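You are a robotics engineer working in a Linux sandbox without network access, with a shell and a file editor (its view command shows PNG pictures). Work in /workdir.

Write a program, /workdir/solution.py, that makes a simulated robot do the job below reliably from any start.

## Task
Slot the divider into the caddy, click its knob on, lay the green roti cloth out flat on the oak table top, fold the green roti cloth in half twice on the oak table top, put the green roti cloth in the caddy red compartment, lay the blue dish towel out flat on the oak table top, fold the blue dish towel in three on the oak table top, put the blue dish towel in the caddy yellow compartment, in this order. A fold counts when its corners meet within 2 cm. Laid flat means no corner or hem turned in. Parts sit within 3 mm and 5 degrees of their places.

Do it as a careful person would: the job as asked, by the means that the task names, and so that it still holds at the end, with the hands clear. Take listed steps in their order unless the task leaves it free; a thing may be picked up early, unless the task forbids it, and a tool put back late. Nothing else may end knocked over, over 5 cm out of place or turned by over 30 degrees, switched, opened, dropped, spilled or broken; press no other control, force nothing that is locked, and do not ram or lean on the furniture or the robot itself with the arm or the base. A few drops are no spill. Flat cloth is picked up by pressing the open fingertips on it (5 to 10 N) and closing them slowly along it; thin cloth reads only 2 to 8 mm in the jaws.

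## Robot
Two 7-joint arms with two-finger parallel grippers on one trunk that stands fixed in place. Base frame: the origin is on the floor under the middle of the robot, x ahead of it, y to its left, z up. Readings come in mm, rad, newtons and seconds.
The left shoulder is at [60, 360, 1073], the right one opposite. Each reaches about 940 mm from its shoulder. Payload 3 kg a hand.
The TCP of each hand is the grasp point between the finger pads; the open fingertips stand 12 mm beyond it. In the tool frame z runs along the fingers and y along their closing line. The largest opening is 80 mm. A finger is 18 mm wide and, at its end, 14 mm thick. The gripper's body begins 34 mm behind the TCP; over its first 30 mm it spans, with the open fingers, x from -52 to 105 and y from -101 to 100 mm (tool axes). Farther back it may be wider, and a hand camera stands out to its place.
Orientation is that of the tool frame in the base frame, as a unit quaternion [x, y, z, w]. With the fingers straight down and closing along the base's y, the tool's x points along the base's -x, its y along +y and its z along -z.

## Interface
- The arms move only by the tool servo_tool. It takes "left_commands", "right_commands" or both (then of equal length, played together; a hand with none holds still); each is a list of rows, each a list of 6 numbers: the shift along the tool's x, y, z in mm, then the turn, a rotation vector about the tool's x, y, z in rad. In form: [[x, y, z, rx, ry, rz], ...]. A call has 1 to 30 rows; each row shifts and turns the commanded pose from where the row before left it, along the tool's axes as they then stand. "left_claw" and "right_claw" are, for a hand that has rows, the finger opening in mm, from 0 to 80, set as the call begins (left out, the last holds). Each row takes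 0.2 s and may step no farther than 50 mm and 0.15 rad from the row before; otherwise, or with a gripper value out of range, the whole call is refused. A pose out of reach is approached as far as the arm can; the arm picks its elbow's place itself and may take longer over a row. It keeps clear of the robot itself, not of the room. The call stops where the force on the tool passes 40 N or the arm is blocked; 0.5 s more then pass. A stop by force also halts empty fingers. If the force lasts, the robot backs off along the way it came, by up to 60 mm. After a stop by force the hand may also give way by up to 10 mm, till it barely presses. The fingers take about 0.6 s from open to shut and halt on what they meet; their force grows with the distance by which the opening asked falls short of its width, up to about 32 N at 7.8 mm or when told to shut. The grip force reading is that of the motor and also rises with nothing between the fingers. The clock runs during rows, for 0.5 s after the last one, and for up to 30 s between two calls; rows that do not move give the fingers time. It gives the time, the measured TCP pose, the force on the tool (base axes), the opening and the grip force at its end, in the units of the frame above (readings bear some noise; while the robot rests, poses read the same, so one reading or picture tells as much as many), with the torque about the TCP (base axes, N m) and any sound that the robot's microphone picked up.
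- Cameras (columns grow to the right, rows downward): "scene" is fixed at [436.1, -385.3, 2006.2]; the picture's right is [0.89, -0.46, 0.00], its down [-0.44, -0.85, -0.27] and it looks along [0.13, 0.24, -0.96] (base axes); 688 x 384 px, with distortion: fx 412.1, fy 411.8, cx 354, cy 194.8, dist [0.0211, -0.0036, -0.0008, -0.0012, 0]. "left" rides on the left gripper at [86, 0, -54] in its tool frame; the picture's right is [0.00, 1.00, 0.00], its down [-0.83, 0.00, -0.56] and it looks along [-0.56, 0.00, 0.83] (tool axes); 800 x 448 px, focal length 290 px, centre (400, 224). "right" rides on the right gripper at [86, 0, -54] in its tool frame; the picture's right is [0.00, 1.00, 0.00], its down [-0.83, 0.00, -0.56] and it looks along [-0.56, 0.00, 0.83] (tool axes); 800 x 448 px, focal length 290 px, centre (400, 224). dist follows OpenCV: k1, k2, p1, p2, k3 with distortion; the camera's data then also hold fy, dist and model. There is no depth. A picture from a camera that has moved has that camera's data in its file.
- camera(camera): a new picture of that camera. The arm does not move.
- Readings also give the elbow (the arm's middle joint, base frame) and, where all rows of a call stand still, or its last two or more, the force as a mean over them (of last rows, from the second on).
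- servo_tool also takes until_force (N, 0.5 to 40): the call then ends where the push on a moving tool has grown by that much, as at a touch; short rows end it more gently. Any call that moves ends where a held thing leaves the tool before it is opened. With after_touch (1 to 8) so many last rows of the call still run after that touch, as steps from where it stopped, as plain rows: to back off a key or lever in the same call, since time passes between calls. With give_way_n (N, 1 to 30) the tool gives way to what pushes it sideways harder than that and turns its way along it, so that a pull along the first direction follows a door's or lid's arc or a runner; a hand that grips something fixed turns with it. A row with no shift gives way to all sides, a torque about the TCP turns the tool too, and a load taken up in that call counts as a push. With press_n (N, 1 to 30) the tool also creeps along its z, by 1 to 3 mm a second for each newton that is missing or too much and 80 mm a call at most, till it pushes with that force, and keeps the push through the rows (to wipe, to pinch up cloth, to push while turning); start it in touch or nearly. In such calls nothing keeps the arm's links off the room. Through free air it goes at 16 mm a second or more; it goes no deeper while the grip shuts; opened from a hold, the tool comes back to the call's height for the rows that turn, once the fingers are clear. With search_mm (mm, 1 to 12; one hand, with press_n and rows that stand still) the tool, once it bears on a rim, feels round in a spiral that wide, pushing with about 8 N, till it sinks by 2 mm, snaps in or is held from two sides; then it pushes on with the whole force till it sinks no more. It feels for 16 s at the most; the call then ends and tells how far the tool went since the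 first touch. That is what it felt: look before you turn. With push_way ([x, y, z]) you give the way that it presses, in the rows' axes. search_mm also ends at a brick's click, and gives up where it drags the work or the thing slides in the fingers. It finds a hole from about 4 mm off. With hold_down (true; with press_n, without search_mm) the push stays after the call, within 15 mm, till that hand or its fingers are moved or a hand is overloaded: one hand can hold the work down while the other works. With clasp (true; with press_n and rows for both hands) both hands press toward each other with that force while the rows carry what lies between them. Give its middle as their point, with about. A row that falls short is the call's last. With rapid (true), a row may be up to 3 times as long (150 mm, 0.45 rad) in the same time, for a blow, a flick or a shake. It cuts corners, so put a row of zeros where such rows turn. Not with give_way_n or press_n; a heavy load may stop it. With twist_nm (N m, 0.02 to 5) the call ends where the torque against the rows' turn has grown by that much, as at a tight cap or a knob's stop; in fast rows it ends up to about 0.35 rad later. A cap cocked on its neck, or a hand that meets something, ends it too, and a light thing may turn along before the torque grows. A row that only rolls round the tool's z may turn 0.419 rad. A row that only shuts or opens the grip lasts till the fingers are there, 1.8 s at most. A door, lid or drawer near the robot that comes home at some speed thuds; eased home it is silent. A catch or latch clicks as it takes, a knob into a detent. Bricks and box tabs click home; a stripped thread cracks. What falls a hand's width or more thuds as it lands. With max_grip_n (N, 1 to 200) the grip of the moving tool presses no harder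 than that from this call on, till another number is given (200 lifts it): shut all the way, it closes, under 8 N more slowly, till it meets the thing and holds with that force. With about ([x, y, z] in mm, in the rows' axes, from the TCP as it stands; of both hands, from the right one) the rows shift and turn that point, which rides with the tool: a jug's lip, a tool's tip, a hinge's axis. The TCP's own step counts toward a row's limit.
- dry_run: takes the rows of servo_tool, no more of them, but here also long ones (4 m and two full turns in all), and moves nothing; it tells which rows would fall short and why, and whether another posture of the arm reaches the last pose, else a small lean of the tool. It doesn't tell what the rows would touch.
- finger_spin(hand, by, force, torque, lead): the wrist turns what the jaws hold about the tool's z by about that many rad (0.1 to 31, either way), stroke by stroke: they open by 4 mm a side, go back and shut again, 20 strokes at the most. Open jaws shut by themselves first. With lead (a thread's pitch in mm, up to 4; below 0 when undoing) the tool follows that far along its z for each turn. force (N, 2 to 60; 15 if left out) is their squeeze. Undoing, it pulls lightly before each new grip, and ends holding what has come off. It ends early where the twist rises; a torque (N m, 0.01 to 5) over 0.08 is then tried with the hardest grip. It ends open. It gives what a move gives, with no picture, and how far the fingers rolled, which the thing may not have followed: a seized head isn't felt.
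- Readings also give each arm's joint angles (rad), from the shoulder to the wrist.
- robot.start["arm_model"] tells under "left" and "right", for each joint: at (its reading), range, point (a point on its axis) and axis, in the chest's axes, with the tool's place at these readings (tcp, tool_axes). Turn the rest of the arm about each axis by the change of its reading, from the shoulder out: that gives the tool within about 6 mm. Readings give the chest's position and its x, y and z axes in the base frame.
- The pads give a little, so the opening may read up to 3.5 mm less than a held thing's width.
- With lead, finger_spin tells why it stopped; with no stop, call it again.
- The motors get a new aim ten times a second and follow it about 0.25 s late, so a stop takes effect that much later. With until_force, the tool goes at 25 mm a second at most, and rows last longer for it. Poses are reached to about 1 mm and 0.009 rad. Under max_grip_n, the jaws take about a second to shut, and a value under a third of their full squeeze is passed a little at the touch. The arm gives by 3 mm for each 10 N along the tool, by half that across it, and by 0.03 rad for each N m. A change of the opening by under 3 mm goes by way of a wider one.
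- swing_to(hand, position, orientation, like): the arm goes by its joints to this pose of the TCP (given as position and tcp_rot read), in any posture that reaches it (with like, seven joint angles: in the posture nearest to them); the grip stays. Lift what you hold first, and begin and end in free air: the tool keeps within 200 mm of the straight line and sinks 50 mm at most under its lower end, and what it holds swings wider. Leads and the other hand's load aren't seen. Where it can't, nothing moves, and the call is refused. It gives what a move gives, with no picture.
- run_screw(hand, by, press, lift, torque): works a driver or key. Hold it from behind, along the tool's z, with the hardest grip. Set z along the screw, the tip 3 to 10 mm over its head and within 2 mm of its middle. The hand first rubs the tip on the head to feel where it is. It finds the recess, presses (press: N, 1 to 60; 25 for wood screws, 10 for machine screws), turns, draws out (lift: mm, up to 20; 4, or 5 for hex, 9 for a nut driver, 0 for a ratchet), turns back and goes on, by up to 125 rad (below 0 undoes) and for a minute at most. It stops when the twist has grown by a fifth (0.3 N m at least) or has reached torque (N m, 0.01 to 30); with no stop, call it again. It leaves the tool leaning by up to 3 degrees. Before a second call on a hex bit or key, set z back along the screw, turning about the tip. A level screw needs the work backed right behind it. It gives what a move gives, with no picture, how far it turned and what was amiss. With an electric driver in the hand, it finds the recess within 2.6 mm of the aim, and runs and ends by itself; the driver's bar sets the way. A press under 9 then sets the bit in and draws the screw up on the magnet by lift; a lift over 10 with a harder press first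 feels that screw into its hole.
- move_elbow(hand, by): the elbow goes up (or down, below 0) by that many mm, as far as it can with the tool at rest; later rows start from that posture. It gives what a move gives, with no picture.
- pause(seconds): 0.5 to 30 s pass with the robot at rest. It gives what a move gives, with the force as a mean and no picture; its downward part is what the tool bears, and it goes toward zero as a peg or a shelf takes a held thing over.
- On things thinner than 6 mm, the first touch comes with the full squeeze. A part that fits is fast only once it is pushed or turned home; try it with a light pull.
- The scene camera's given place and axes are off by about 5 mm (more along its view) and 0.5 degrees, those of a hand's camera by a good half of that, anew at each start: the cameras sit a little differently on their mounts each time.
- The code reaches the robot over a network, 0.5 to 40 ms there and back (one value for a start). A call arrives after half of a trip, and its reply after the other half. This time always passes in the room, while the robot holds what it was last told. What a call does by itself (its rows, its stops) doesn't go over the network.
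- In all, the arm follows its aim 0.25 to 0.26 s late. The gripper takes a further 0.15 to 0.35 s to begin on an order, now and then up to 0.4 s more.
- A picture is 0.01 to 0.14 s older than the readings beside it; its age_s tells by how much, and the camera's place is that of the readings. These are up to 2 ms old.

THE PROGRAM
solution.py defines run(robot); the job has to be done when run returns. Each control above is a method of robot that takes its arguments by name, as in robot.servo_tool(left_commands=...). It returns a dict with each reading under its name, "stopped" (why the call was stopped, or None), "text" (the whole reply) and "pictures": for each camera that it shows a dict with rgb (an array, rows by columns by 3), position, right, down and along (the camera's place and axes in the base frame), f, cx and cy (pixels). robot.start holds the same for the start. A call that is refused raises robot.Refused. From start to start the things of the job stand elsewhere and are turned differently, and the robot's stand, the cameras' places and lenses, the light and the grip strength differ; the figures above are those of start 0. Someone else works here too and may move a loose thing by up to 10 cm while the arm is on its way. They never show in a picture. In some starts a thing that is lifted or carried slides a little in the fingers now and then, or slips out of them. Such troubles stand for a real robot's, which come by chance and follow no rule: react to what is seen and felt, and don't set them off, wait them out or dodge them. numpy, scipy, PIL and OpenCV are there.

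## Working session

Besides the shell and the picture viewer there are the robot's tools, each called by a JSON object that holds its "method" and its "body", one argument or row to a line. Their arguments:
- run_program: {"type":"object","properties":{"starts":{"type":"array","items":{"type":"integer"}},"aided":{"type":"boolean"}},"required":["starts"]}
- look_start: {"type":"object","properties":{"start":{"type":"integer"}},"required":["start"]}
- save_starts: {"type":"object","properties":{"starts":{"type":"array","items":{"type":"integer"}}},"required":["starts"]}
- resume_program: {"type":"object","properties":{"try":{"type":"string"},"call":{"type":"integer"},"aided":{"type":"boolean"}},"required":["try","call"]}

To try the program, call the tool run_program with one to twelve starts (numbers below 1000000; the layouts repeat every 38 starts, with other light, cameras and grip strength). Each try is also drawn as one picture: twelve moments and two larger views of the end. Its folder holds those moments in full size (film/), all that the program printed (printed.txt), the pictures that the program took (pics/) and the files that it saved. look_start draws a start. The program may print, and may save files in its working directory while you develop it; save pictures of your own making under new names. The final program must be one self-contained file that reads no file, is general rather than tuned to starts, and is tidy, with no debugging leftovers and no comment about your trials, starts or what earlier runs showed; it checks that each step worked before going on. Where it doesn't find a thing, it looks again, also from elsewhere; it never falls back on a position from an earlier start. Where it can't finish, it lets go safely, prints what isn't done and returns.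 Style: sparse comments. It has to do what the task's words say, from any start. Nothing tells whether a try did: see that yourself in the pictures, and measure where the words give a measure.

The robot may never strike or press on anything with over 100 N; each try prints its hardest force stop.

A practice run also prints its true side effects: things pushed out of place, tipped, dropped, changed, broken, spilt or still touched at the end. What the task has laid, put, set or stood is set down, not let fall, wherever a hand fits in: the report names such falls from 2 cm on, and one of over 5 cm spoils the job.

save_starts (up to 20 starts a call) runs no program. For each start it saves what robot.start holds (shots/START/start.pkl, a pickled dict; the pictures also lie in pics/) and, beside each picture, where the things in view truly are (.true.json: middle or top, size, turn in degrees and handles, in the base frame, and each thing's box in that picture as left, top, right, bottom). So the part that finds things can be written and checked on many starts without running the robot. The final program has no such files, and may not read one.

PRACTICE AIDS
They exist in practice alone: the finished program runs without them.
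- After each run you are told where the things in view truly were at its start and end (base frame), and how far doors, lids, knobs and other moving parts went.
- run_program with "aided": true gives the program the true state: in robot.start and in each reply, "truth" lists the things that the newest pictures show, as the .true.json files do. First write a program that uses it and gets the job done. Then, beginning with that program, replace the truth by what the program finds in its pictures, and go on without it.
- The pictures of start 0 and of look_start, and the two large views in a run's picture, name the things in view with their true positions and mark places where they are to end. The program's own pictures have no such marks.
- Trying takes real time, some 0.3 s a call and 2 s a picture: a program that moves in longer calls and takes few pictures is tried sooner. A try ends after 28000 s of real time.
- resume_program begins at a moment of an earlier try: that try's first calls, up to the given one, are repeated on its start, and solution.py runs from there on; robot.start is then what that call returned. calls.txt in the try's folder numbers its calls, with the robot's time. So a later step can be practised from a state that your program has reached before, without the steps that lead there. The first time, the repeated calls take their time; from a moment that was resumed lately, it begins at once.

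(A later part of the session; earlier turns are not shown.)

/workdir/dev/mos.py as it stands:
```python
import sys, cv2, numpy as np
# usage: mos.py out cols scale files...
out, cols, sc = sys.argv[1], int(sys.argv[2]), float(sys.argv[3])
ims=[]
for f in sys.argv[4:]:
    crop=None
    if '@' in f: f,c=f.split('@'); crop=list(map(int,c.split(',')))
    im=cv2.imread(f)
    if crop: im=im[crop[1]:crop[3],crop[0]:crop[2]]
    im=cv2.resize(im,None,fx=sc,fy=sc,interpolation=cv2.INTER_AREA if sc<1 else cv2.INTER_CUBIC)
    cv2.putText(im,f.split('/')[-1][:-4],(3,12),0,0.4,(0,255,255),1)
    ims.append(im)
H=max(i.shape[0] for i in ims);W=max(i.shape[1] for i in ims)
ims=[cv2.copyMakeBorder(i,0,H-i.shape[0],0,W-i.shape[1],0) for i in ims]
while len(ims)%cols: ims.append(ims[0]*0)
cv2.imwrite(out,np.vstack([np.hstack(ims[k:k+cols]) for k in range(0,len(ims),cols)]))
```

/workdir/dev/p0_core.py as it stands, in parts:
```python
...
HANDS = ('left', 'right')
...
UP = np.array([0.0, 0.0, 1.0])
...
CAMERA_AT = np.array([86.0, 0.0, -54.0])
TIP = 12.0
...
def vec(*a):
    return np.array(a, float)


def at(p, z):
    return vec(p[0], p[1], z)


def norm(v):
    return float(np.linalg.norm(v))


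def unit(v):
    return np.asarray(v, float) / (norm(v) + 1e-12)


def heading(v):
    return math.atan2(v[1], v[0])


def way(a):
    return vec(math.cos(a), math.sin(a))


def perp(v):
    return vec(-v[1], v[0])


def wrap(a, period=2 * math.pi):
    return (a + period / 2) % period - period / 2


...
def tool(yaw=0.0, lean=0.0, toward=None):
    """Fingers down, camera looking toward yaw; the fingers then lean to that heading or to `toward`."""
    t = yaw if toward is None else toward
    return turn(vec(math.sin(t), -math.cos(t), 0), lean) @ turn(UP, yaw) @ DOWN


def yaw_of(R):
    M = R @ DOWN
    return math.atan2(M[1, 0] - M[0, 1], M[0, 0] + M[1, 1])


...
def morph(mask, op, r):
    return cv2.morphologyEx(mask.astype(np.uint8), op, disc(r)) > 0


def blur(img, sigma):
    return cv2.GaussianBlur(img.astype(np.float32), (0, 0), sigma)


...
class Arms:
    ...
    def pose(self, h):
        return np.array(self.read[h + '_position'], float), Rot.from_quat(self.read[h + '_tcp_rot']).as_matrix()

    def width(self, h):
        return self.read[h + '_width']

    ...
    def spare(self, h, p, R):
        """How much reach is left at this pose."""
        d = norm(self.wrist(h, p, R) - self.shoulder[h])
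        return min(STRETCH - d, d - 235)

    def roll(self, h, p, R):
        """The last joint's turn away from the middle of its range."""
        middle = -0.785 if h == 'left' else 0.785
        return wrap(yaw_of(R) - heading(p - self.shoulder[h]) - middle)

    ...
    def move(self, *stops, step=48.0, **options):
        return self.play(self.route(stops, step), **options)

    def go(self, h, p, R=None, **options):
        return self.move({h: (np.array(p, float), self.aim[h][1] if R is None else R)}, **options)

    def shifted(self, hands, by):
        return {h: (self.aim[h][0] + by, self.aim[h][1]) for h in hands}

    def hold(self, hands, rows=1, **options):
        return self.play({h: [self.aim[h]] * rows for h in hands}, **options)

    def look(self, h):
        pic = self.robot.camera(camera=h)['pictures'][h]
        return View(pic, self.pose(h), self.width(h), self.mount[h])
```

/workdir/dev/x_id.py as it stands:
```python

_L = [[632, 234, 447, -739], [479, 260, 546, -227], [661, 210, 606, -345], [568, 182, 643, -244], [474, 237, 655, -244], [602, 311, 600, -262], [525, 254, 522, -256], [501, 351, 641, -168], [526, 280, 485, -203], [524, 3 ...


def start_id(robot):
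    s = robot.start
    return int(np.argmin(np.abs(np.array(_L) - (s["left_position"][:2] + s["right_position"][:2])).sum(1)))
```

View /workdir/view/a.png

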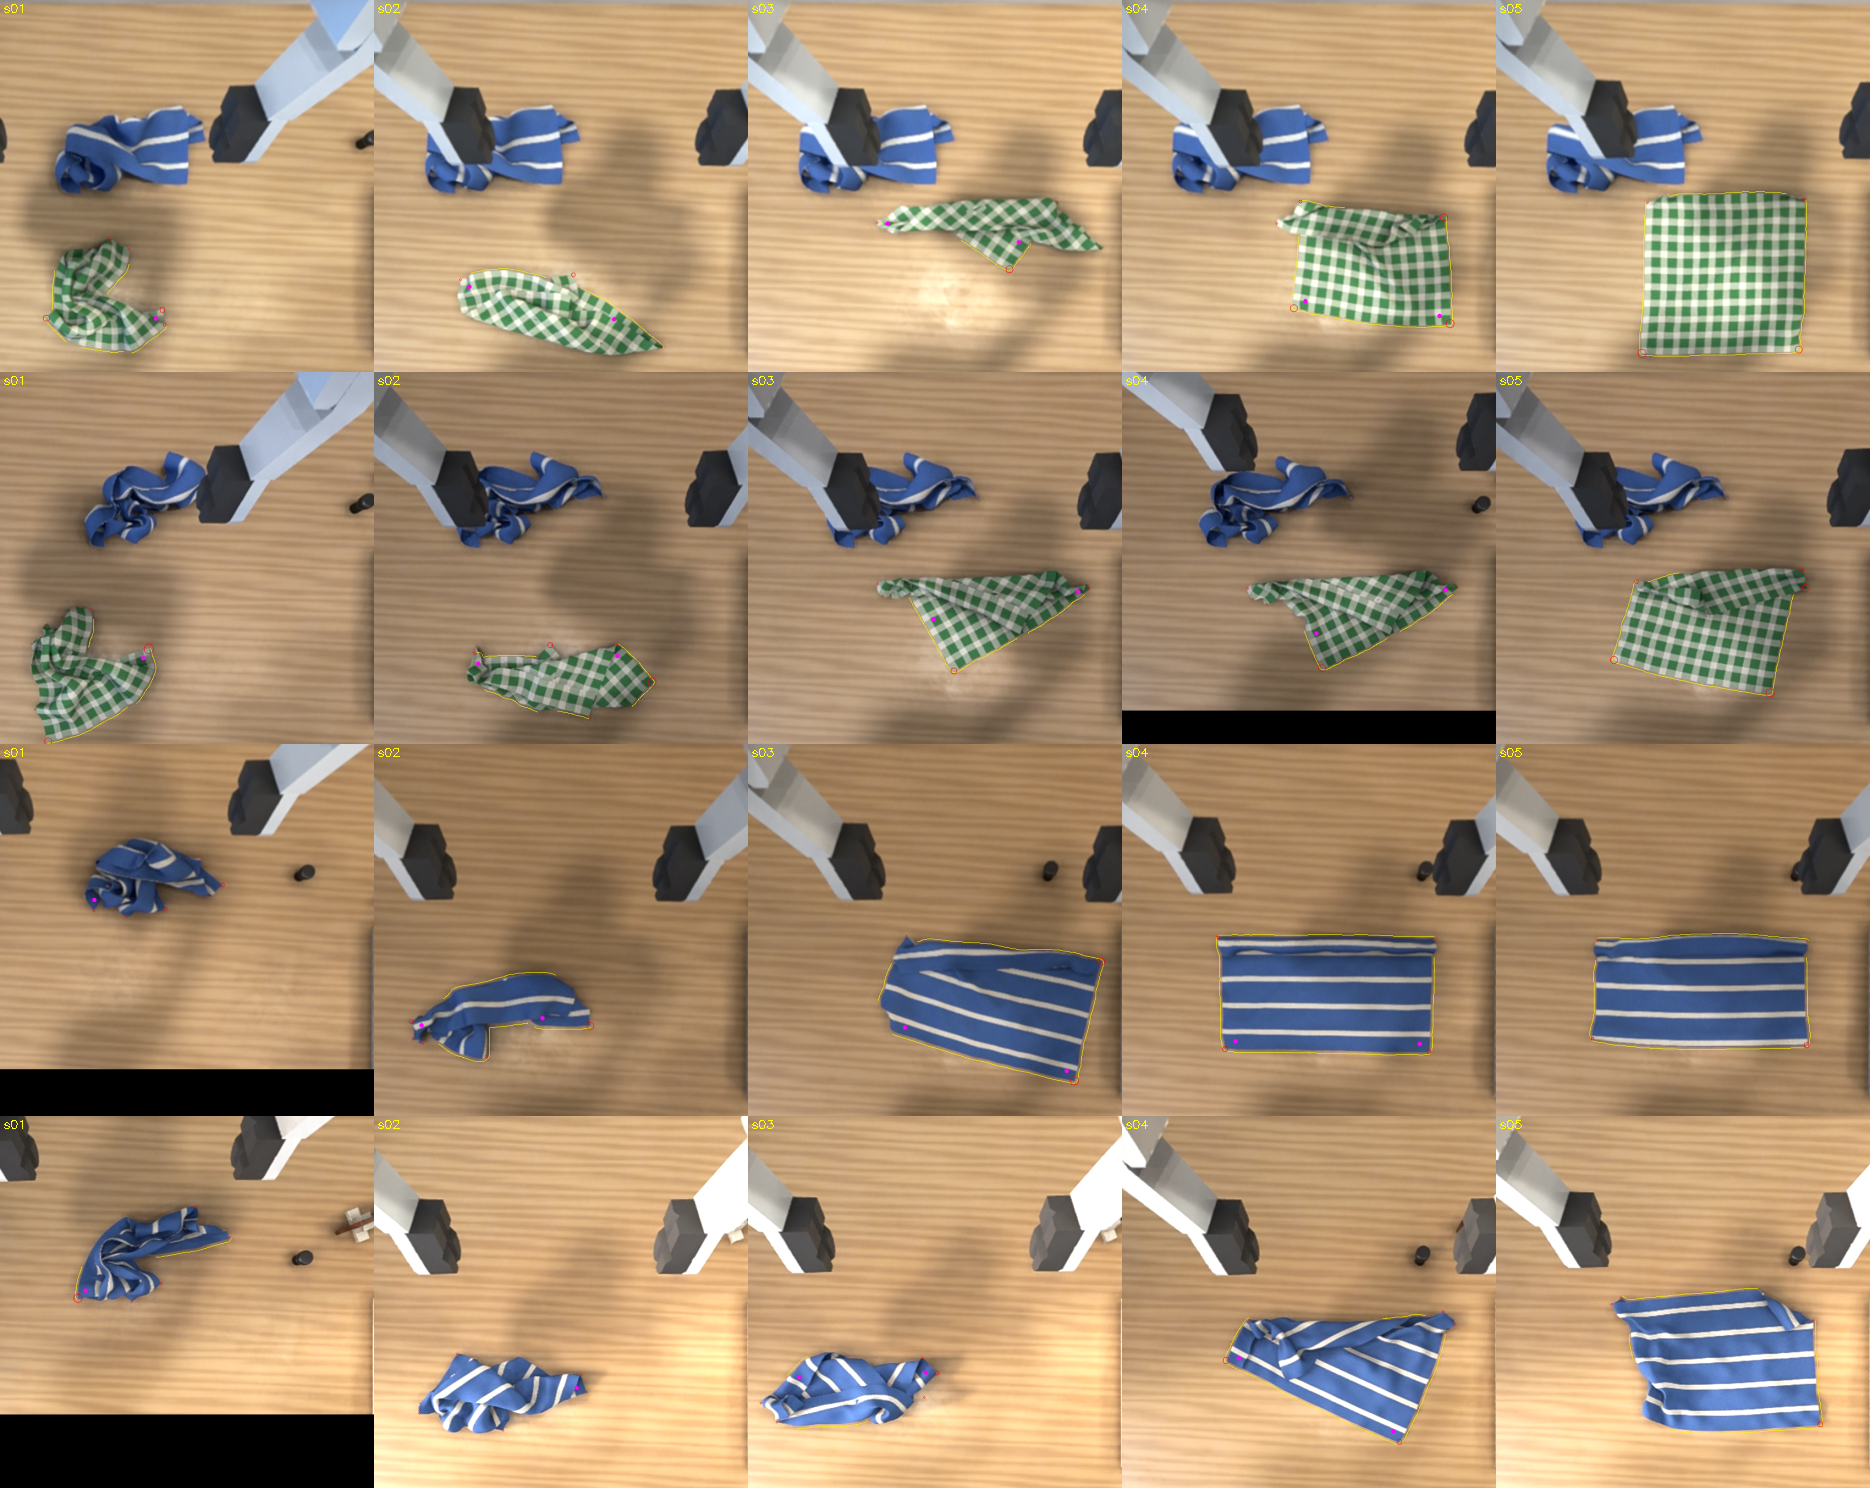

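```bash
cd /workdir && python dev/mos.py view/a.png 5 0.5 $(for s in 3 4 5 8 15 21 22 30; do for k in 1 2 3 4 5; do f=runs/008_start$s/s0$k.png; [ -f $f ] || f=runs/008_start$s/s01.png; echo $f@0,170,680,676; done; done); python - <<'E'
import json,numpy as np
for s in range(38):
    T={}
    for c in ['scene','left','right']:
        for t in json.load(open(f'/workdir/shots/{s}/pics/000_{c}.true.json'))['things']: T.setdefault(t['name'],t)
    tc=np.array(T['oak table top']['top'][:2])
    def ext(n):
        if n not in T: return None
        c=np.array(T[n]['corners'])[:,:2]-tc
        return c.min(0).astype(int).tolist(),c.max(0).astype(int).tolist()
    print(s,tc.astype(int).tolist(),'G',ext('green roti cloth'),'B',ext('blue dish towel'),'div',(np.array(T['caddy divider']['centre'][:2])-tc).tolist() if 'caddy divider' in T else None,'knob',(np.array(T['divider knob']['centre'][:2])-tc).tolist() if 'divider knob' in T else None)
E
```

```text
0 [680, -50] G ([-338, 280], [-94, 484]) B ([20, 122], [159, 390]) div [110.0, -278.0] knob [87.0, -102.0]
1 [680, -50] G ([-247, 263], [-63, 428]) B ([69, 159], [243, 415]) div [153.0, -242.0] knob [82.0, 52.0]
2 [680, -50] G ([-284, 250], [-91, 445]) B ([-4, 184], [116, 439]) div [56.0, -298.0] knob [86.0, -113.0]
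3 [730, -50] G ([-322, 255], [-116, 458]) B ([-12, 40], [87, 313]) div [94.0, -240.0] knob [161.0, -183.0]
4 [630, 0] G ([-353, 249], [-166, 465]) B ([97, 122], [274, 365]) div [58.0, -251.0] knob [261.0, -215.0]
5 [630, 0] G ([-247, 183], [-88, 388]) B ([63, 154], [186, 397]) div [83.0, -208.0] knob [238.0, -225.0]
6 [680, -50] G ([-319, 277], [-116, 499]) B ([27, 93], [167, 315]) div [115.0, -140.0] knob [-104.0, -41.0]
7 [630, 50] G ([-282, 287], [-86, 465]) B ([54, 92], [161, 359]) div [127.0, -203.0] knob [69.0, -10.0]
8 [680, -50] G ([-287, 192], [-52, 427]) B ([17, 138], [210, 386]) div [89.0, -168.0] knob [191.0, -85.0]
9 [730, 50] G ([-305, 228], [-110, 424]) B ([-21, 56], [122, 317]) div [109.0, -217.0] knob [19.0, -95.0]
10 [630, 0] G ([-293, 299], [-113, 505]) B ([39, 152], [157, 409]) div [135.0, -244.0] knob [108.0, 24.0]
11 [680, -100] G ([-275, 216], [-76, 459]) B ([48, 130], [192, 397]) div [116.0, -208.0] knob [3.0, -79.0]
12 [680, 0] G ([-288, 201], [-138, 414]) B ([-22, 150], [198, 366]) div [107.0, -269.0] knob [13.0, 32.0]
13 [680, -50] G ([-298, 255], [-146, 466]) B ([39, 125], [202, 355]) div [161.0, -210.0] knob [-65.0, -9.0]
14 [630, 0] G ([-302, 326], [-119, 491]) B ([51, 56], [106, 333]) div [193.0, -183.0] knob [60.0, -73.0]
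15 [630, 0] G ([-269, 246], [-59, 453]) B ([17, 176], [159, 461]) div [81.0, -221.0] knob [209.0, -25.0]
16 [630, 0] G ([-297, 293], [-137, 506]) B ([-3, 204], [147, 441]) div [126.0, -204.0] knob [40.0, -82.0]
17 [680, 50] G ([-304, 209], [-116, 416]) B ([-10, 67], [76, 322]) div [106.0, -223.0] knob [-65.0, -54.0]
18 [680, 50] G ([-276, 207], [-100, 404]) B ([27, 107], [211, 354]) div [88.0, -138.0] knob [85.0, 78.0]
19 [680, -50] G ([-241, 205], [-123, 415]) B ([-36, 50], [134, 294]) div [203.0, -180.0] knob [-9.0, -74.0]
20 [680, -50] G ([-280, 280], [-75, 505]) B ([4, 127], [160, 396]) div [173.0, -200.0] knob [75.0, 2.0]
21 [680, -50] G ([-326, 318], [-122, 497]) B ([26, 94], [170, 348]) div [74.0, -246.0] knob [175.0, -139.0]
22 [680, -50] G ([-314, 217], [-99, 443]) B ([75, 112], [203, 355]) div [74.0, -195.0] knob [216.0, -33.0]
23 [680, -50] G ([-312, 254], [-99, 453]) B ([60, 89], [193, 346]) div [151.0, -254.0] knob [55.0, 28.0]
24 [630, 0] G ([-268, 286], [-74, 468]) B ([31, 157], [128, 416]) div [210.0, -175.0] knob [-40.0, -85.0]
25 [730, 50] G ([-248, 199], [-95, 366]) B ([59, 77], [178, 340]) div [123.0, -242.0] knob [40.0, -69.0]
26 [580, -50] G ([-306, 234], [-127, 450]) B ([38, 122], [128, 347]) div [100.0, -209.0] knob [-35.0, 79.0]
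27 [680, -50] G ([-313, 263], [-105, 466]) B ([-30, 137], [89, 409]) div [88.0, -289.0] knob [4.0, 1.0]
28 [680, -100] G ([-301, 200], [-104, 393]) B ([7, 73], [117, 340]) div [134.0, -272.0] knob [10.0, 30.0]
29 [780, 0] G ([-305, 266], [-103, 479]) B ([-9, 179], [124, 428]) div [121.0, -133.0] knob [12.0, -43.0]
30 [680, 0] G ([-247, 254], [-78, 474]) B ([23, 175], [149, 425]) div [69.0, -257.0] knob [199.0, -144.0]
31 [680, 0] G ([-272, 237], [-58, 465]) B ([25, 132], [165, 370]) div [193.0, -154.0] knob [37.0, 80.0]
32 [680, -100] G ([-327, 246], [-118, 470]) B ([-56, 68], [61, 338]) div [118.0, -285.0] knob [-48.0, 66.0]
33 [680, 50] G ([-252, 263], [-61, 464]) B ([81, 101], [200, 348]) div [85.0, -160.0] knob [-115.0, -1.0]
34 [730, 50] G ([-301, 181], [-106, 399]) B ([-7, 103], [63, 390]) div [82.0, -302.0] knob [3.0, 83.0]
35 [680, 50] G ([-265, 292], [-66, 509]) B ([66, 120], [236, 358]) div [131.0, -273.0] knob [15.0, -17.0]
36 [730, -50] G ([-329, 213], [-156, 437]) B ([32, 137], [120, 372]) div [101.0, -283.0] knob [99.0, -2.0]
37 [630, 0] G ([-277, 253], [-81, 423]) B ([-26, 119], [101, 375]) div [78.0, -230.0] knob [49.0, 70.0]
```

View /workdir/view/a.png

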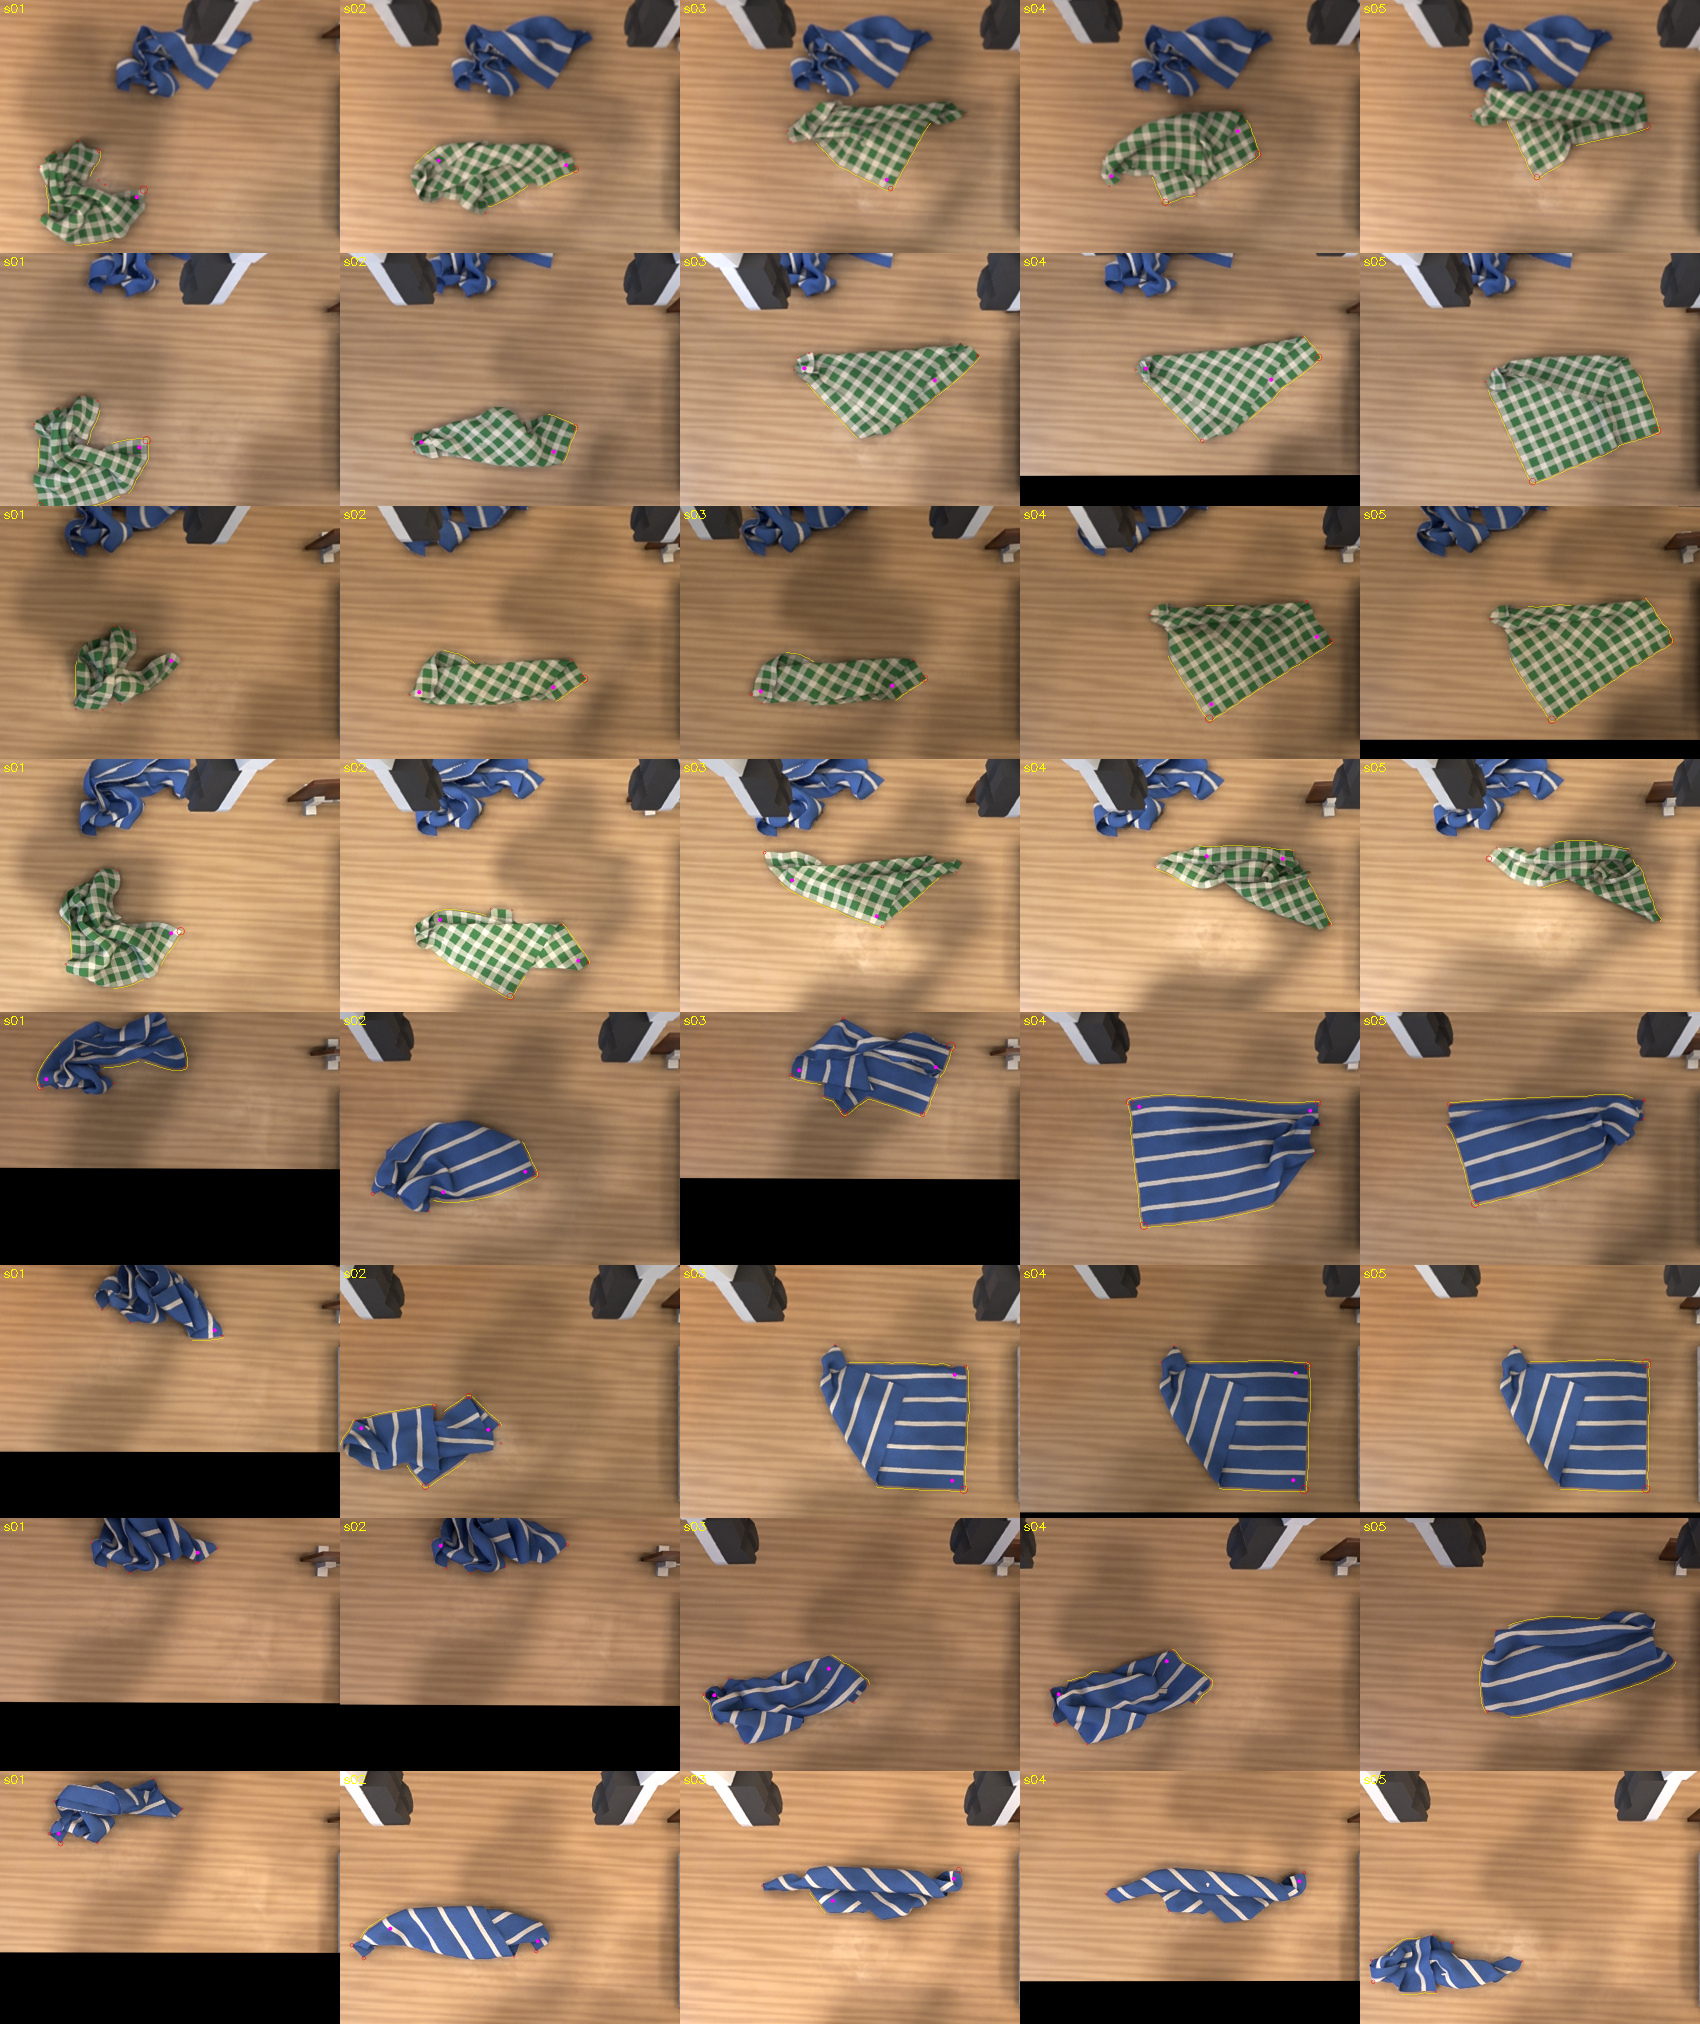

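```bash
cd /workdir
cat > dev/build.sh <<'E'
#!/bin/bash
# usage: [FINAL=1] build.sh part...
cd /workdir/dev
if [ -n "$FINAL" ]; then cat "$@" | grep -v '#dbg$' > ../solution.py; else cat "$@" > ../solution.py; fi
python -m py_compile ../solution.py && wc -l ../solution.py
E
chmod +x dev/build.sh
cat > dev/p1_sheet.py <<'E'


class Corner:
    """A tip of a cloth's outline; `square` tells how much it looks like a corner of the weave."""

    def __init__(self, sheet, k):
        n = len(sheet.rim)
        sides = [(k + d * np.arange(8, 30)) % n for d in (-1, 1)]
        self.k, self.point = k, sheet.rim[k]
        self.ways = [d * unit(sheet.along[s].mean(0)) for d, s in zip((-1, 1), sides)]
        angle = math.acos(np.clip(-self.ways[0] @ self.ways[1], -1, 1))
        skew = np.mean([sheet.skew[s].mean() for s in sides])
        blunt = max(0.0, angle - sheet.bend[k])
        self.square = math.exp(-((angle - math.pi / 2) / 0.45) ** 2 - (skew / 0.28) ** 2 - (blunt / 0.4) ** 2)
        self.inward = unit(sheet.rim[(k + 20) % n] + sheet.rim[k - 20] - 2 * self.point)


class Sheet:
    """The outline of a cloth on the table, counterclockwise in steps of 1 mm, with its hems and corners."""

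    def __init__(self, view, colour, lo, hi, z):
        self.lo, self.colour = np.array(lo, float), colour
        self.img, seen = view.plan(lo, hi, z + 1)
        L = np.log(self.img.astype(np.float32) + 4)
        warm, red = blur(L[..., 0] - L[..., 2], 0.8), blur(L[..., 0] - L[..., 1], 0.8)
        oak = seen & (warm > 0.3) & (warm < 0.85) & (red > 0.1) & (red < 0.42)
        warm -= np.median(warm[oak])
        red -= np.median(red[oak])
        dyes = {'green': (red < -0.42) & (warm - red > -0.12), 'blue': (warm < -0.85) & (warm - red < -0.35)}
        dyes = {k: morph(m & seen, cv2.MORPH_OPEN, 1) for k, m in dyes.items()}
        gap = {k: ndimage.distance_transform_edt(~m) if m.any() else np.full(m.shape, 999.0) for k, m in dyes.items()}
        mine = gap.pop(colour)
        mask = seen & (warm < -0.2) & (mine < 24) & (mine <= gap.popitem()[1])
        mask = ndimage.binary_fill_holes(morph(morph(mask, cv2.MORPH_CLOSE, 2), cv2.MORPH_OPEN, 2))
        labels, n = ndimage.label(mask)
        self.mask = labels == 1 + np.argmax(np.bincount(labels.ravel())[1:]) if n else mask
        self.area = int(self.mask.sum())
        if self.area < 1500:
            self.area = 0
            return
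        self.whole = not (morph(self.mask, cv2.MORPH_DILATE, 3) & ~seen).any()
        self.middle = self.lo + ndimage.center_of_mass(self.mask)[::-1]
        self.ink = blur(red if colour == 'green' else warm, 1.0)
        self.trace()
        peak = np.abs(self.bend) >= ndimage.maximum_filter1d(np.abs(self.bend), 25, mode='wrap')
        self.kinks = np.flatnonzero(peak & (np.abs(self.bend) > 0.62))
        self.corners = [Corner(self, k) for k in self.kinks if self.bend[k] > 0.85]
        self.hems = self.find_hems()

    def sample(self, img, points):
        return ndimage.map_coordinates(img, np.moveaxis((points - self.lo)[..., ::-1], -1, 0), order=1)

    def trace(self):
        c = max(cv2.findContours(self.mask.astype(np.uint8), cv2.RETR_EXTERNAL, cv2.CHAIN_APPROX_NONE)[0], key=len)[::-1, 0]
        c = ndimage.gaussian_filter1d(c.astype(float), 1.5, axis=0, mode='wrap')
        c = np.vstack([c, c[:1]])
        s = np.r_[0, np.cumsum(np.linalg.norm(np.diff(c, axis=0), axis=1))]
        c = self.rim = self.lo + np.stack([np.interp(np.arange(0, s[-1]), s, c[:, k]) for k in (0, 1)], 1)
        back, ahead = c - np.roll(c, 14, 0), np.roll(c, -14, 0) - c
        self.bend = wrap(np.arctan2(ahead[:, 1], ahead[:, 0]) - np.arctan2(back[:, 1], back[:, 0]))
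        t = np.roll(c, -6, 0) - np.roll(c, 6, 0)
        self.along = t / (np.linalg.norm(t, axis=1, keepdims=True) + 1e-9)
        self.inward = np.stack([-self.along[:, 1], self.along[:, 0]], 1)
        g = cv2.Sobel(self.ink, cv2.CV_32F, 1, 0) + 1j * cv2.Sobel(self.ink, cv2.CV_32F, 0, 1)
        weave = np.abs(g) ** 2 * morph(self.mask, cv2.MORPH_ERODE, 5) * np.exp(4j * np.angle(g))
        re, im = (self.sample(blur(a, 8 if self.colour == 'green' else 12), c + 8 * self.inward) for a in (weave.real, weave.imag))
        self.skew = np.abs(wrap(np.arctan2(im, re) / 4 - np.arctan2(t[:, 1], t[:, 0]), math.pi / 2))

    def find_hems(self):
        """Stretches of the outline that run with the weave, as first index and length."""
        n = len(self.rim)
        good = ndimage.median_filter(self.skew, 25, mode='wrap') < 0.24
        for c in self.corners:
            for d in (-1, 1):
                if good[(c.k + 14 * d) % n]:
                    good[(c.k + d * np.arange(15)) % n] = True
        good[self.kinks] = False
        first = int(np.argmin(good))
        labels, _ = ndimage.label(np.roll(good, -first))
        return [((s.start + first - 1) % n, s.stop - s.start + 1) for s, in ndimage.find_objects(labels) if s.stop - s.start > 50]

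    def square_at(self, k):
        return max([c.square for c in self.corners if abs(wrap(c.k - k, len(self.rim))) < 8], default=0.0)

    def box(self):
        """The four corners of the least rectangle round the outline, counterclockwise from the near right one."""
        b = cv2.boxPoints(cv2.minAreaRect((self.rim - self.lo).astype(np.float32))) + self.lo
        return np.array(sorted(b, key=lambda p: heading(p - b.mean(0))))
E
cat > dev/x_dbg.py <<'E'


import time, pickle  #dbg
LOG = open('log.txt', 'w')  #dbg
COUNT = [0]  #dbg
def log(*a):  #dbg
    print(*[np.round(x, 1).tolist() if isinstance(x, (np.ndarray, float)) else x for x in a], file=LOG, flush=True)  #dbg
def say(arms, tag):  #dbg
    r = arms.read  #dbg
    log(tag, 't', r['clock'], [l for l in r['text'].split('\n') if not l.startswith(('left_', 'right_', 'chest', 'clock')) and 'joints allow' not in l], *[(h[0], r[h + '_position'], r[h + '_ft_force'], r[h + '_width']) for h in HANDS])  #dbg
def snap(arms, h, tag):  #dbg
    COUNT[0] += 1  #dbg
    cv2.imwrite('c%03d_%s.png' % (COUNT[0], tag), arms.robot.camera(camera=h)['pictures'][h]['rgb'][:, :, ::-1])  #dbg
def draw(s, tag, marks=(), view=None):  #dbg
    COUNT[0] += 1  #dbg
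    im = np.ascontiguousarray(np.clip(s.img[:, :, ::-1] * (190.0 / np.percentile(s.img[s.img[..., 0] > 0][:, 0], 70)), 0, 255).astype(np.uint8))  #dbg
    pt = lambda p: tuple(int(round(v)) for v in p[:2] - s.lo)  #dbg
    for k0, m in s.hems:  #dbg
        cv2.polylines(im, [np.int32((s.rim - s.lo - 3 * s.inward)[(k0 + np.arange(m)) % len(s.rim)])], False, (0, 255, 255), 1)  #dbg
    for c in s.corners:  #dbg
        cv2.circle(im, pt(c.point), int(2 + 8 * c.square), (0, 0, 255), 1)  #dbg
    for p in marks:  #dbg
        cv2.circle(im, pt(p), 4, (255, 0, 255), -1)  #dbg
    cv2.imwrite('s%03d_%s.png' % (COUNT[0], tag), np.ascontiguousarray(im.transpose(1, 0, 2)[::-1, ::-1]))  #dbg
    if getattr(s, 'dump', None):  #dbg
        pickle.dump(s.dump, open('v%03d.pkl' % COUNT[0], 'wb'))  #dbg
E
cat > dev/p3_cloth.py <<'E'


SIZE = {'green': (290.0, 290.0), 'blue': (250.0, 380.0)}


class Linen:
    def __init__(self, arms, table, z):
        self.arms, self.table, self.z = arms, np.array(table, float), z
        self.near = max(self.table[0] - 315, 330)
        self.trail = vec(0, 0)
        self.last = {}

    def over(self, xy, height):
        return at(xy, self.z + TIP + height)

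    def survey(self, colour, xy=None, height=430):
        a = self.arms
        xy = self.last[colour] if xy is None else xy
        for _ in range(3):
            R = tool(0, -0.35)
            p = at(xy, self.z + height) - R @ CAMERA_AT
            while a.spare('left', p, R) < 0:
                p[:2] += 10 * unit(vec(560, 300) - p[:2])
            rise = {h: (at(a.aim[h][0], max(self.z + 110, a.aim[h][0][2])), a.aim[h][1]) for h in HANDS}
            a.move(rise, {'left': (p, R), 'right': (vec(480, -260, 960), tool(1.2))}, claw=80)
            view = a.look('left')
            s = Sheet(view, colour, self.table + vec(-338, -135), self.table + vec(338, 545), self.z)
            s.dump = (view.__dict__, colour, self.table)  #dbg
            if s.area and s.whole:
                break
            xy = s.middle if s.area else self.table + vec(-100, 250)
        self.last[colour] = s.middle
        return s

    def pinch(self, grips, opening=44):
        a = self.arms
        over = lambda height: {h: (self.over(p, height), R) for h, (p, R) in grips.items()}
        a.move(over(110), over(40), over(14), over(5), claw=opening)
        say(a, 'down')  #dbg
        a.hold(grips, 2, press_n=6)
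        say(a, 'press')  #dbg
        a.hold(grips, 5, claw=0, press_n=6)
        say(a, 'pinch')  #dbg
        print([a.width(h) for h in grips], end=' ')  #dbg
        if all(0.6 < a.width(h) < 12 for h in grips):
            return True
        a.hold(grips, 2, claw=opening)
        return False

    def pair(self, points, ways):
        """Share two grips out between the hands; each camera looks along its way."""
        a = self.arms
        for hands in (HANDS, HANDS[::-1]):
            grips = {h: (p, tool(heading(d))) for h, p, d in zip(hands, points, ways)}
            gap = grips['left'][0] - grips['right'][0]
            if gap[1] < -20 or norm(gap) < 125 + 70 * abs(unit(gap)[0]) or min(p[1] for p in points) < self.table[1] - 100:
                continue
            for h, (p, R) in grips.items():
                for lean in (0, 0.15, 0.3):
                    S = tool(yaw_of(R), -lean)
                    low = (self.over(p, 0) + S @ vec(105, 0, -34), self.over(p, 0) + S @ vec(105, 100, -34), self.over(p, 0) + S @ vec(105, -100, -34))
                    if all(q[2] > self.z + 58 or q[1] > self.table[1] - 128 for q in low):
                        break
                grips[h] = p, S
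            if min(a.spare(h, self.over(p, 0), R) for h, (p, R) in grips.items()) > 0:
                return grips

    def options(self, s, fresh):
        n, (short, long) = len(s.rim), SIZE[s.colour]
        edge = lambda k: s.rim[k % n] + 16 * s.inward[k % n]
        for k0, m in s.hems:
            i, j = (k0 + 18) % n, (k0 + m - 18) % n
            grips = self.pair([edge(i), edge(j)], [s.along[(i + 5) % n], -s.along[j - 5]])
            if grips:
                body = perp(unit(s.rim[j] - s.rim[i]))
                score = 300 + min(m, 300) + 150 * (s.square_at(k0) + s.square_at(k0 + m)) - 90 * body @ self.trail
                yield score, grips, body, short if m > short + 15 else long, 'hem'
        for c in s.corners:
            for d in s.corners:
                u, gap = unit(d.point - c.point), norm(d.point - c.point)
                if c.ways[1] @ u > 0.8 and d.ways[0] @ u < -0.8 and any(-60 < gap - side < 12 for side in (short, long)):
                    i, j = (c.k + 18) % n, (d.k - 18) % n
                    grips = self.pair([edge(i), edge(j)], [c.ways[1], d.ways[0]])
                    if grips:
                        yield 330 + 500 * math.sqrt(c.square * d.square) - 90 * perp(u) @ self.trail, grips, perp(u), short if gap > short + 15 else long, 'pair'
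        if fresh:
            return
        for k0, m in s.hems:
            for end, d in ((k0, 1), (k0 + m, -1)):
                k = (end + d * min(m - 14, 110)) % n
                for c in s.corners:
                    p, q = edge(k), c.point + 20 * c.inward
                    reach = norm(c.point - s.rim[end % n])
                    grips = norm(q - p) > 200 and self.pair([p, q], [s.along[k] * np.sign(s.along[k] @ (q - p)), c.inward])
                    if grips:
                        body = perp(unit(q - p)) * np.sign(perp(q - p) @ s.inward[k])
                        yield 170 * s.square_at(end) + 100 * c.square + min(m, 124) + 0.5 * reach, grips, body, 0.45 * (short + long), 'skew'

    def abreast(self, x, y, span, height):
        return {h: (self.over((x, y + side * span / 2), height), tool(-side * math.pi / 2)) for h, side in zip(HANDS, (1, -1))}

    def farthest(self, y, span, height=0):
        x = self.table[0] + 200
        while min(self.arms.spare(h, *pose) for h, pose in self.abreast(x, y, span, height).items()) < 3:
            x -= 5
        return x

    def spread(self, grips, body, length):
        """Lift by two grips, pull taut and lay down dragging, the same side up."""
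        a = self.arms
        gap = grips['left'][0] - grips['right'][0]
        span, hang = norm(gap) - 10, length - 30
        ahead = -1 if perp(gap) @ body < 0 else 1
        y = self.table[1] - 10 + max(span + 30, 250) / 2
        far = self.farthest(y, span)
        end = min(far, self.near + length + 70) if ahead > 0 else self.near + 20
        start = np.clip(end - ahead * (hang + 110), self.near - 40, far)
        a.move(a.shifted(HANDS, UP * 100), self.abreast((start + grips['left'][0][0]) / 2, y, span, hang + 60), self.abreast(start, y, span, hang + 60), step=40)
        a.move(self.abreast(start, y + 40, span + 160, hang + 60), step=10, until_force=2.5)
        say(a, 'stretch')  #dbg
        was, span = span, norm(a.pose('left')[0] - a.pose('right')[0]) - 5
        print('%+d' % ahead, round(was), round(span), end=' ')  #dbg
        y = self.table[1] - 10 + max(span + 30, 250) / 2
        a.move(self.abreast(start, y, span, hang + 60), self.abreast(start, y, span, hang + 60))
        snap(a, 'left', 'hang')  #dbg
        slope = min(abs(end - start), hang + 50)
        a.move(self.abreast(start, y, span, hang + 10), self.abreast(start + ahead * slope, y, span, 18), self.abreast(end, y, span, 4), step=36)
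        say(a, 'laid')  #dbg
        snap(a, 'left', 'laid')  #dbg
        a.hold(HANDS, 2, claw=44)
        snap(a, 'left', 'open')  #dbg
        a.move(self.abreast(end + ahead * 30, y, span, 4), self.abreast(end + ahead * 45, y, span, 30), step=20)
        snap(a, 'left', 'swept')  #dbg
        self.trail = vec(-ahead, 0)
        return vec(end - ahead * hang / 2, y)

    def trawl(self, s, start, end):
        """Lift by one corner and lay down dragging, that corner first."""
        a = self.arms
        for c in sorted(s.corners, key=lambda c: -c.square - norm(c.point - s.middle) / 200):
            p = c.point + 20 * c.inward
            ahead = heading(end - start)
            cost = lambda flip: max(abs(a.roll('left', at(q, 0), tool(yaw + flip))) for q, yaw in ((p, heading(-c.inward)), (end, ahead), (start, ahead)))
            flip = min((0, math.pi), key=cost)
            R = tool(heading(-c.inward) + flip)
            if a.spare('left', self.over(p, 0), R) > 0:
                break
        draw(s, 'one', [p])  #dbg
        print('one', end=' ')  #dbg
        if not self.pinch({'left': (p, R)}, 40):
            return s.middle
        hang, R = math.hypot(*SIZE[s.colour]) - 35, tool(ahead + flip)
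        snap(a, 'left', 'pinch1')  #dbg
        a.move(a.shifted(['left'], UP * 250), {'left': (self.over(start, hang + 40), R)}, step=40)
        a.hold(['left'], 2)
        a.move({'left': (self.over(start, hang), R)}, {'left': (self.over(end + 30 * unit(start - end), 18), R)}, {'left': (self.over(end, 4), R)}, step=40)
        say(a, 'laid')  #dbg
        snap(a, 'left', 'laid1')  #dbg
        a.hold(['left'], 2, claw=44)
        snap(a, 'left', 'open1')  #dbg
        self.trail = vec(0, 0)
        return (start + end) / 2

    def is_flat(self, s):
        b = s.box()
        sides = sorted([norm(b[1] - b[0]), norm(b[2] - b[1])])
        print('|', s.area // 1000, np.int32(sides), end=' ')  #dbg
        log('survey', s.colour, s.area, np.array(sides), s.hems, [(int(c.k), round(c.square, 2)) for c in s.corners])  #dbg
        return s.area > 0.94 * sides[0] * sides[1] and s.area > 0.93 * np.prod(SIZE[s.colour])

    def flatten(self, colour, tries, fresh):
        for k in range(tries + 1):
            s = self.survey(colour)
            if self.is_flat(s) or k == tries:
                draw(s, 'end')  #dbg
                return s
            best = max(self.options(s, fresh and k == 0), key=lambda o: o[0], default=None)
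            if best is None or fresh and k == 0 and best[0] < 650:
                x = self.near + 130
                self.last[colour] = self.trawl(s, vec(x, self.table[1] - 90), vec(x, self.table[1] + 340))
                continue
            _, grips, body, length, kind = best
            print(kind, end=' ')  #dbg
            draw(s, kind, [p for p, R in grips.values()])  #dbg
            if self.pinch(grips):
                snap(self.arms, 'left', 'pinch')  #dbg
                self.last[colour] = self.spread(grips, body, length)
E
cat > dev/x7.py <<'E'


def fold_test(L, s, variant):
    a = L.arms
    b = s.box()
    nr, fr, fl, nl = b
    u, v = unit(fr + fl - nr - nl), unit(nl + fl - nr - fr)
    D = norm(fr + fl - nr - nl) / 2
    corner, side = {'left': nl, 'right': nr}, {'left': -v, 'right': v}
    print('FOLD', variant, end=' ')
    if variant == 'crease':
        grips = {h: (corner[h] + u * D / 2 + 18 * side[h], tool(heading(side[h]))) for h in HANDS}
        if not L.pinch(grips, 50):
            return
        snap(a, 'left', 'Fpinch')
        at_ = lambda d, z: {h: (L.over(p + u * d, z), R) for h, (p, R) in grips.items()}
        a.move(at_(0, D / 2 + 10), step=30)
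        snap(a, 'left', 'Fhang')
        a.move(at_(D / 2, 15), at_(D / 2 + 20, 5), step=25)
        snap(a, 'left', 'Flaid')
        a.hold(HANDS, 2, claw=44)
        snap(a, 'left', 'Fopen')
        a.move(at_(D / 2 + 50, 5), at_(D / 2 + 60, 40), step=20)
        snap(a, 'left', 'Fswept')
        return
    if variant in ('hem', 'high', 'ulay'):
        opening, inset = (36, 9) if variant == 'high' else (44, 16)
        grips = {h: (corner[h] + inset * u + 18 * side[h], tool(heading(side[h]))) for h in HANDS}
    elif variant == 'side':
        opening, inset = 40, 12
        grips = {h: (corner[h] + 12 * u + 14 * side[h], tool(heading(u))) for h in HANDS}
    else:
        opening, inset = 36, 13
        grips = {h: (corner[h] + 13 * u + 13 * side[h], tool(heading(u + side[h]))) for h in HANDS}
    if not L.pinch(grips, opening):
        return
    snap(a, 'left', 'Fpinch')
    at_ = lambda d, z: {h: (L.over(p + u * d, z), R) for h, (p, R) in grips.items()}
    if variant == 'ulay':
        a.move(at_(D * 0.3, D * 0.5), at_(D * 0.8, D + 10), at_(0, D), step=40)
        a.hold(HANDS, 3)
        a.move(at_(0, D - 35), at_(D / 2 + 15, D / 2 - 35), step=25)
        snap(a, 'left', 'Fhang')
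        a.move(at_(D / 2 - 30, D / 2 - 60), at_(35, 6), step=25)
        snap(a, 'left', 'Flaid')
        a.hold(HANDS, 2, claw=44)
        snap(a, 'left', 'Fopen')
        a.move(at_(5, 6), at_(0, 40), step=20)
        snap(a, 'left', 'Fswept')
        return
    T = D - 2 * inset - 22
    low = 25 if variant == 'high' else 6
    arc = [at_(T / 2 * (1 - math.cos(t)), low * t / math.pi + 0.3 * D * math.sin(t) ** 0.8) for t in np.linspace(0, math.pi, 15)[1:-1]]
    a.move(*arc[:7])
    snap(a, 'left', 'Fhang')
    a.move(*arc[7:], at_(T, low))
    snap(a, 'left', 'Flaid')
    a.hold(HANDS, 2, claw=60 if variant == 'high' else 24 if variant == 'hem' else 44)
    snap(a, 'left', 'Fopen')
    a.move(at_(T + 55, low), at_(T + 60, 40), step=20)
    snap(a, 'left', 'Fswept')


def run(robot):
    t0 = time.time()
    a = Arms(robot)
    T = {t['name']: t for t in robot.start['truth']}
    tc = np.array(T['oak table top']['top'][:2])
    L = Linen(a, tc, 730.0)
    L.last = {'green': tc + vec(-190, 370), 'blue': tc + vec(80, 280)}
    sid = start_id(robot)
    plan = {0: ('green', 'hem'), 2: ('green', 'crease'), 3: ('green', 'side'), 4: ('green', 'corner'), 5: ('green', 'ulay'), 8: ('green', 'high'),
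            15: ('blue', 'hem'), 20: ('blue', 'crease'), 21: ('blue', 'side'), 22: ('blue', 'corner'), 30: ('blue', 'ulay'), 36: ('blue', 'high')}
    colour, variant = plan[sid]
    if colour == 'green':
        s = L.survey('green')
        L.last['green'] = L.trawl(s, vec(tc[0] - 200, tc[1] - 110), vec(tc[0] - 200, tc[1] + 320))
        s = L.survey('blue')
        L.trawl(s, vec(820, tc[1] + 460), vec(max(L.near + 20, 400), tc[1] + 460))
    else:
        g = [t for t in robot.start['truth'] if t['name'].startswith('green')][0]['centre']
        a.move({'left': (at(g, 900), tool(0)), 'right': (vec(400, -600, 1000), tool(0))})
        a.go('left', at(g, 765), claw=70)
        a.hold(['left'], 3, claw=0)
        a.move(a.shifted(['left'], UP * 300), {'left': (at(tc + vec(-220, -260), 1060), tool(-0.7))}, {'left': (at(tc + vec(-220, -260), 830), tool(-0.7))})
        a.hold(['left'], 2, claw=80)
        a.move({'left': (vec(500, 200, 1050), tool(0))})
    s = L.flatten(colour, 5, colour == 'blue')
    b = s.box()
    if s.area > 0.85 * np.prod(SIZE[colour]):
        fold_test(L, s, variant)
        s = L.survey(colour, height=330)
        draw(s, 'folded')
    print('real', round(time.time() - t0))
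E
dev/build.sh p0_core.py x_id.py x_dbg.py p1_sheet.py p3_cloth.py x7.py
```

```text
617 ../solution.py
```

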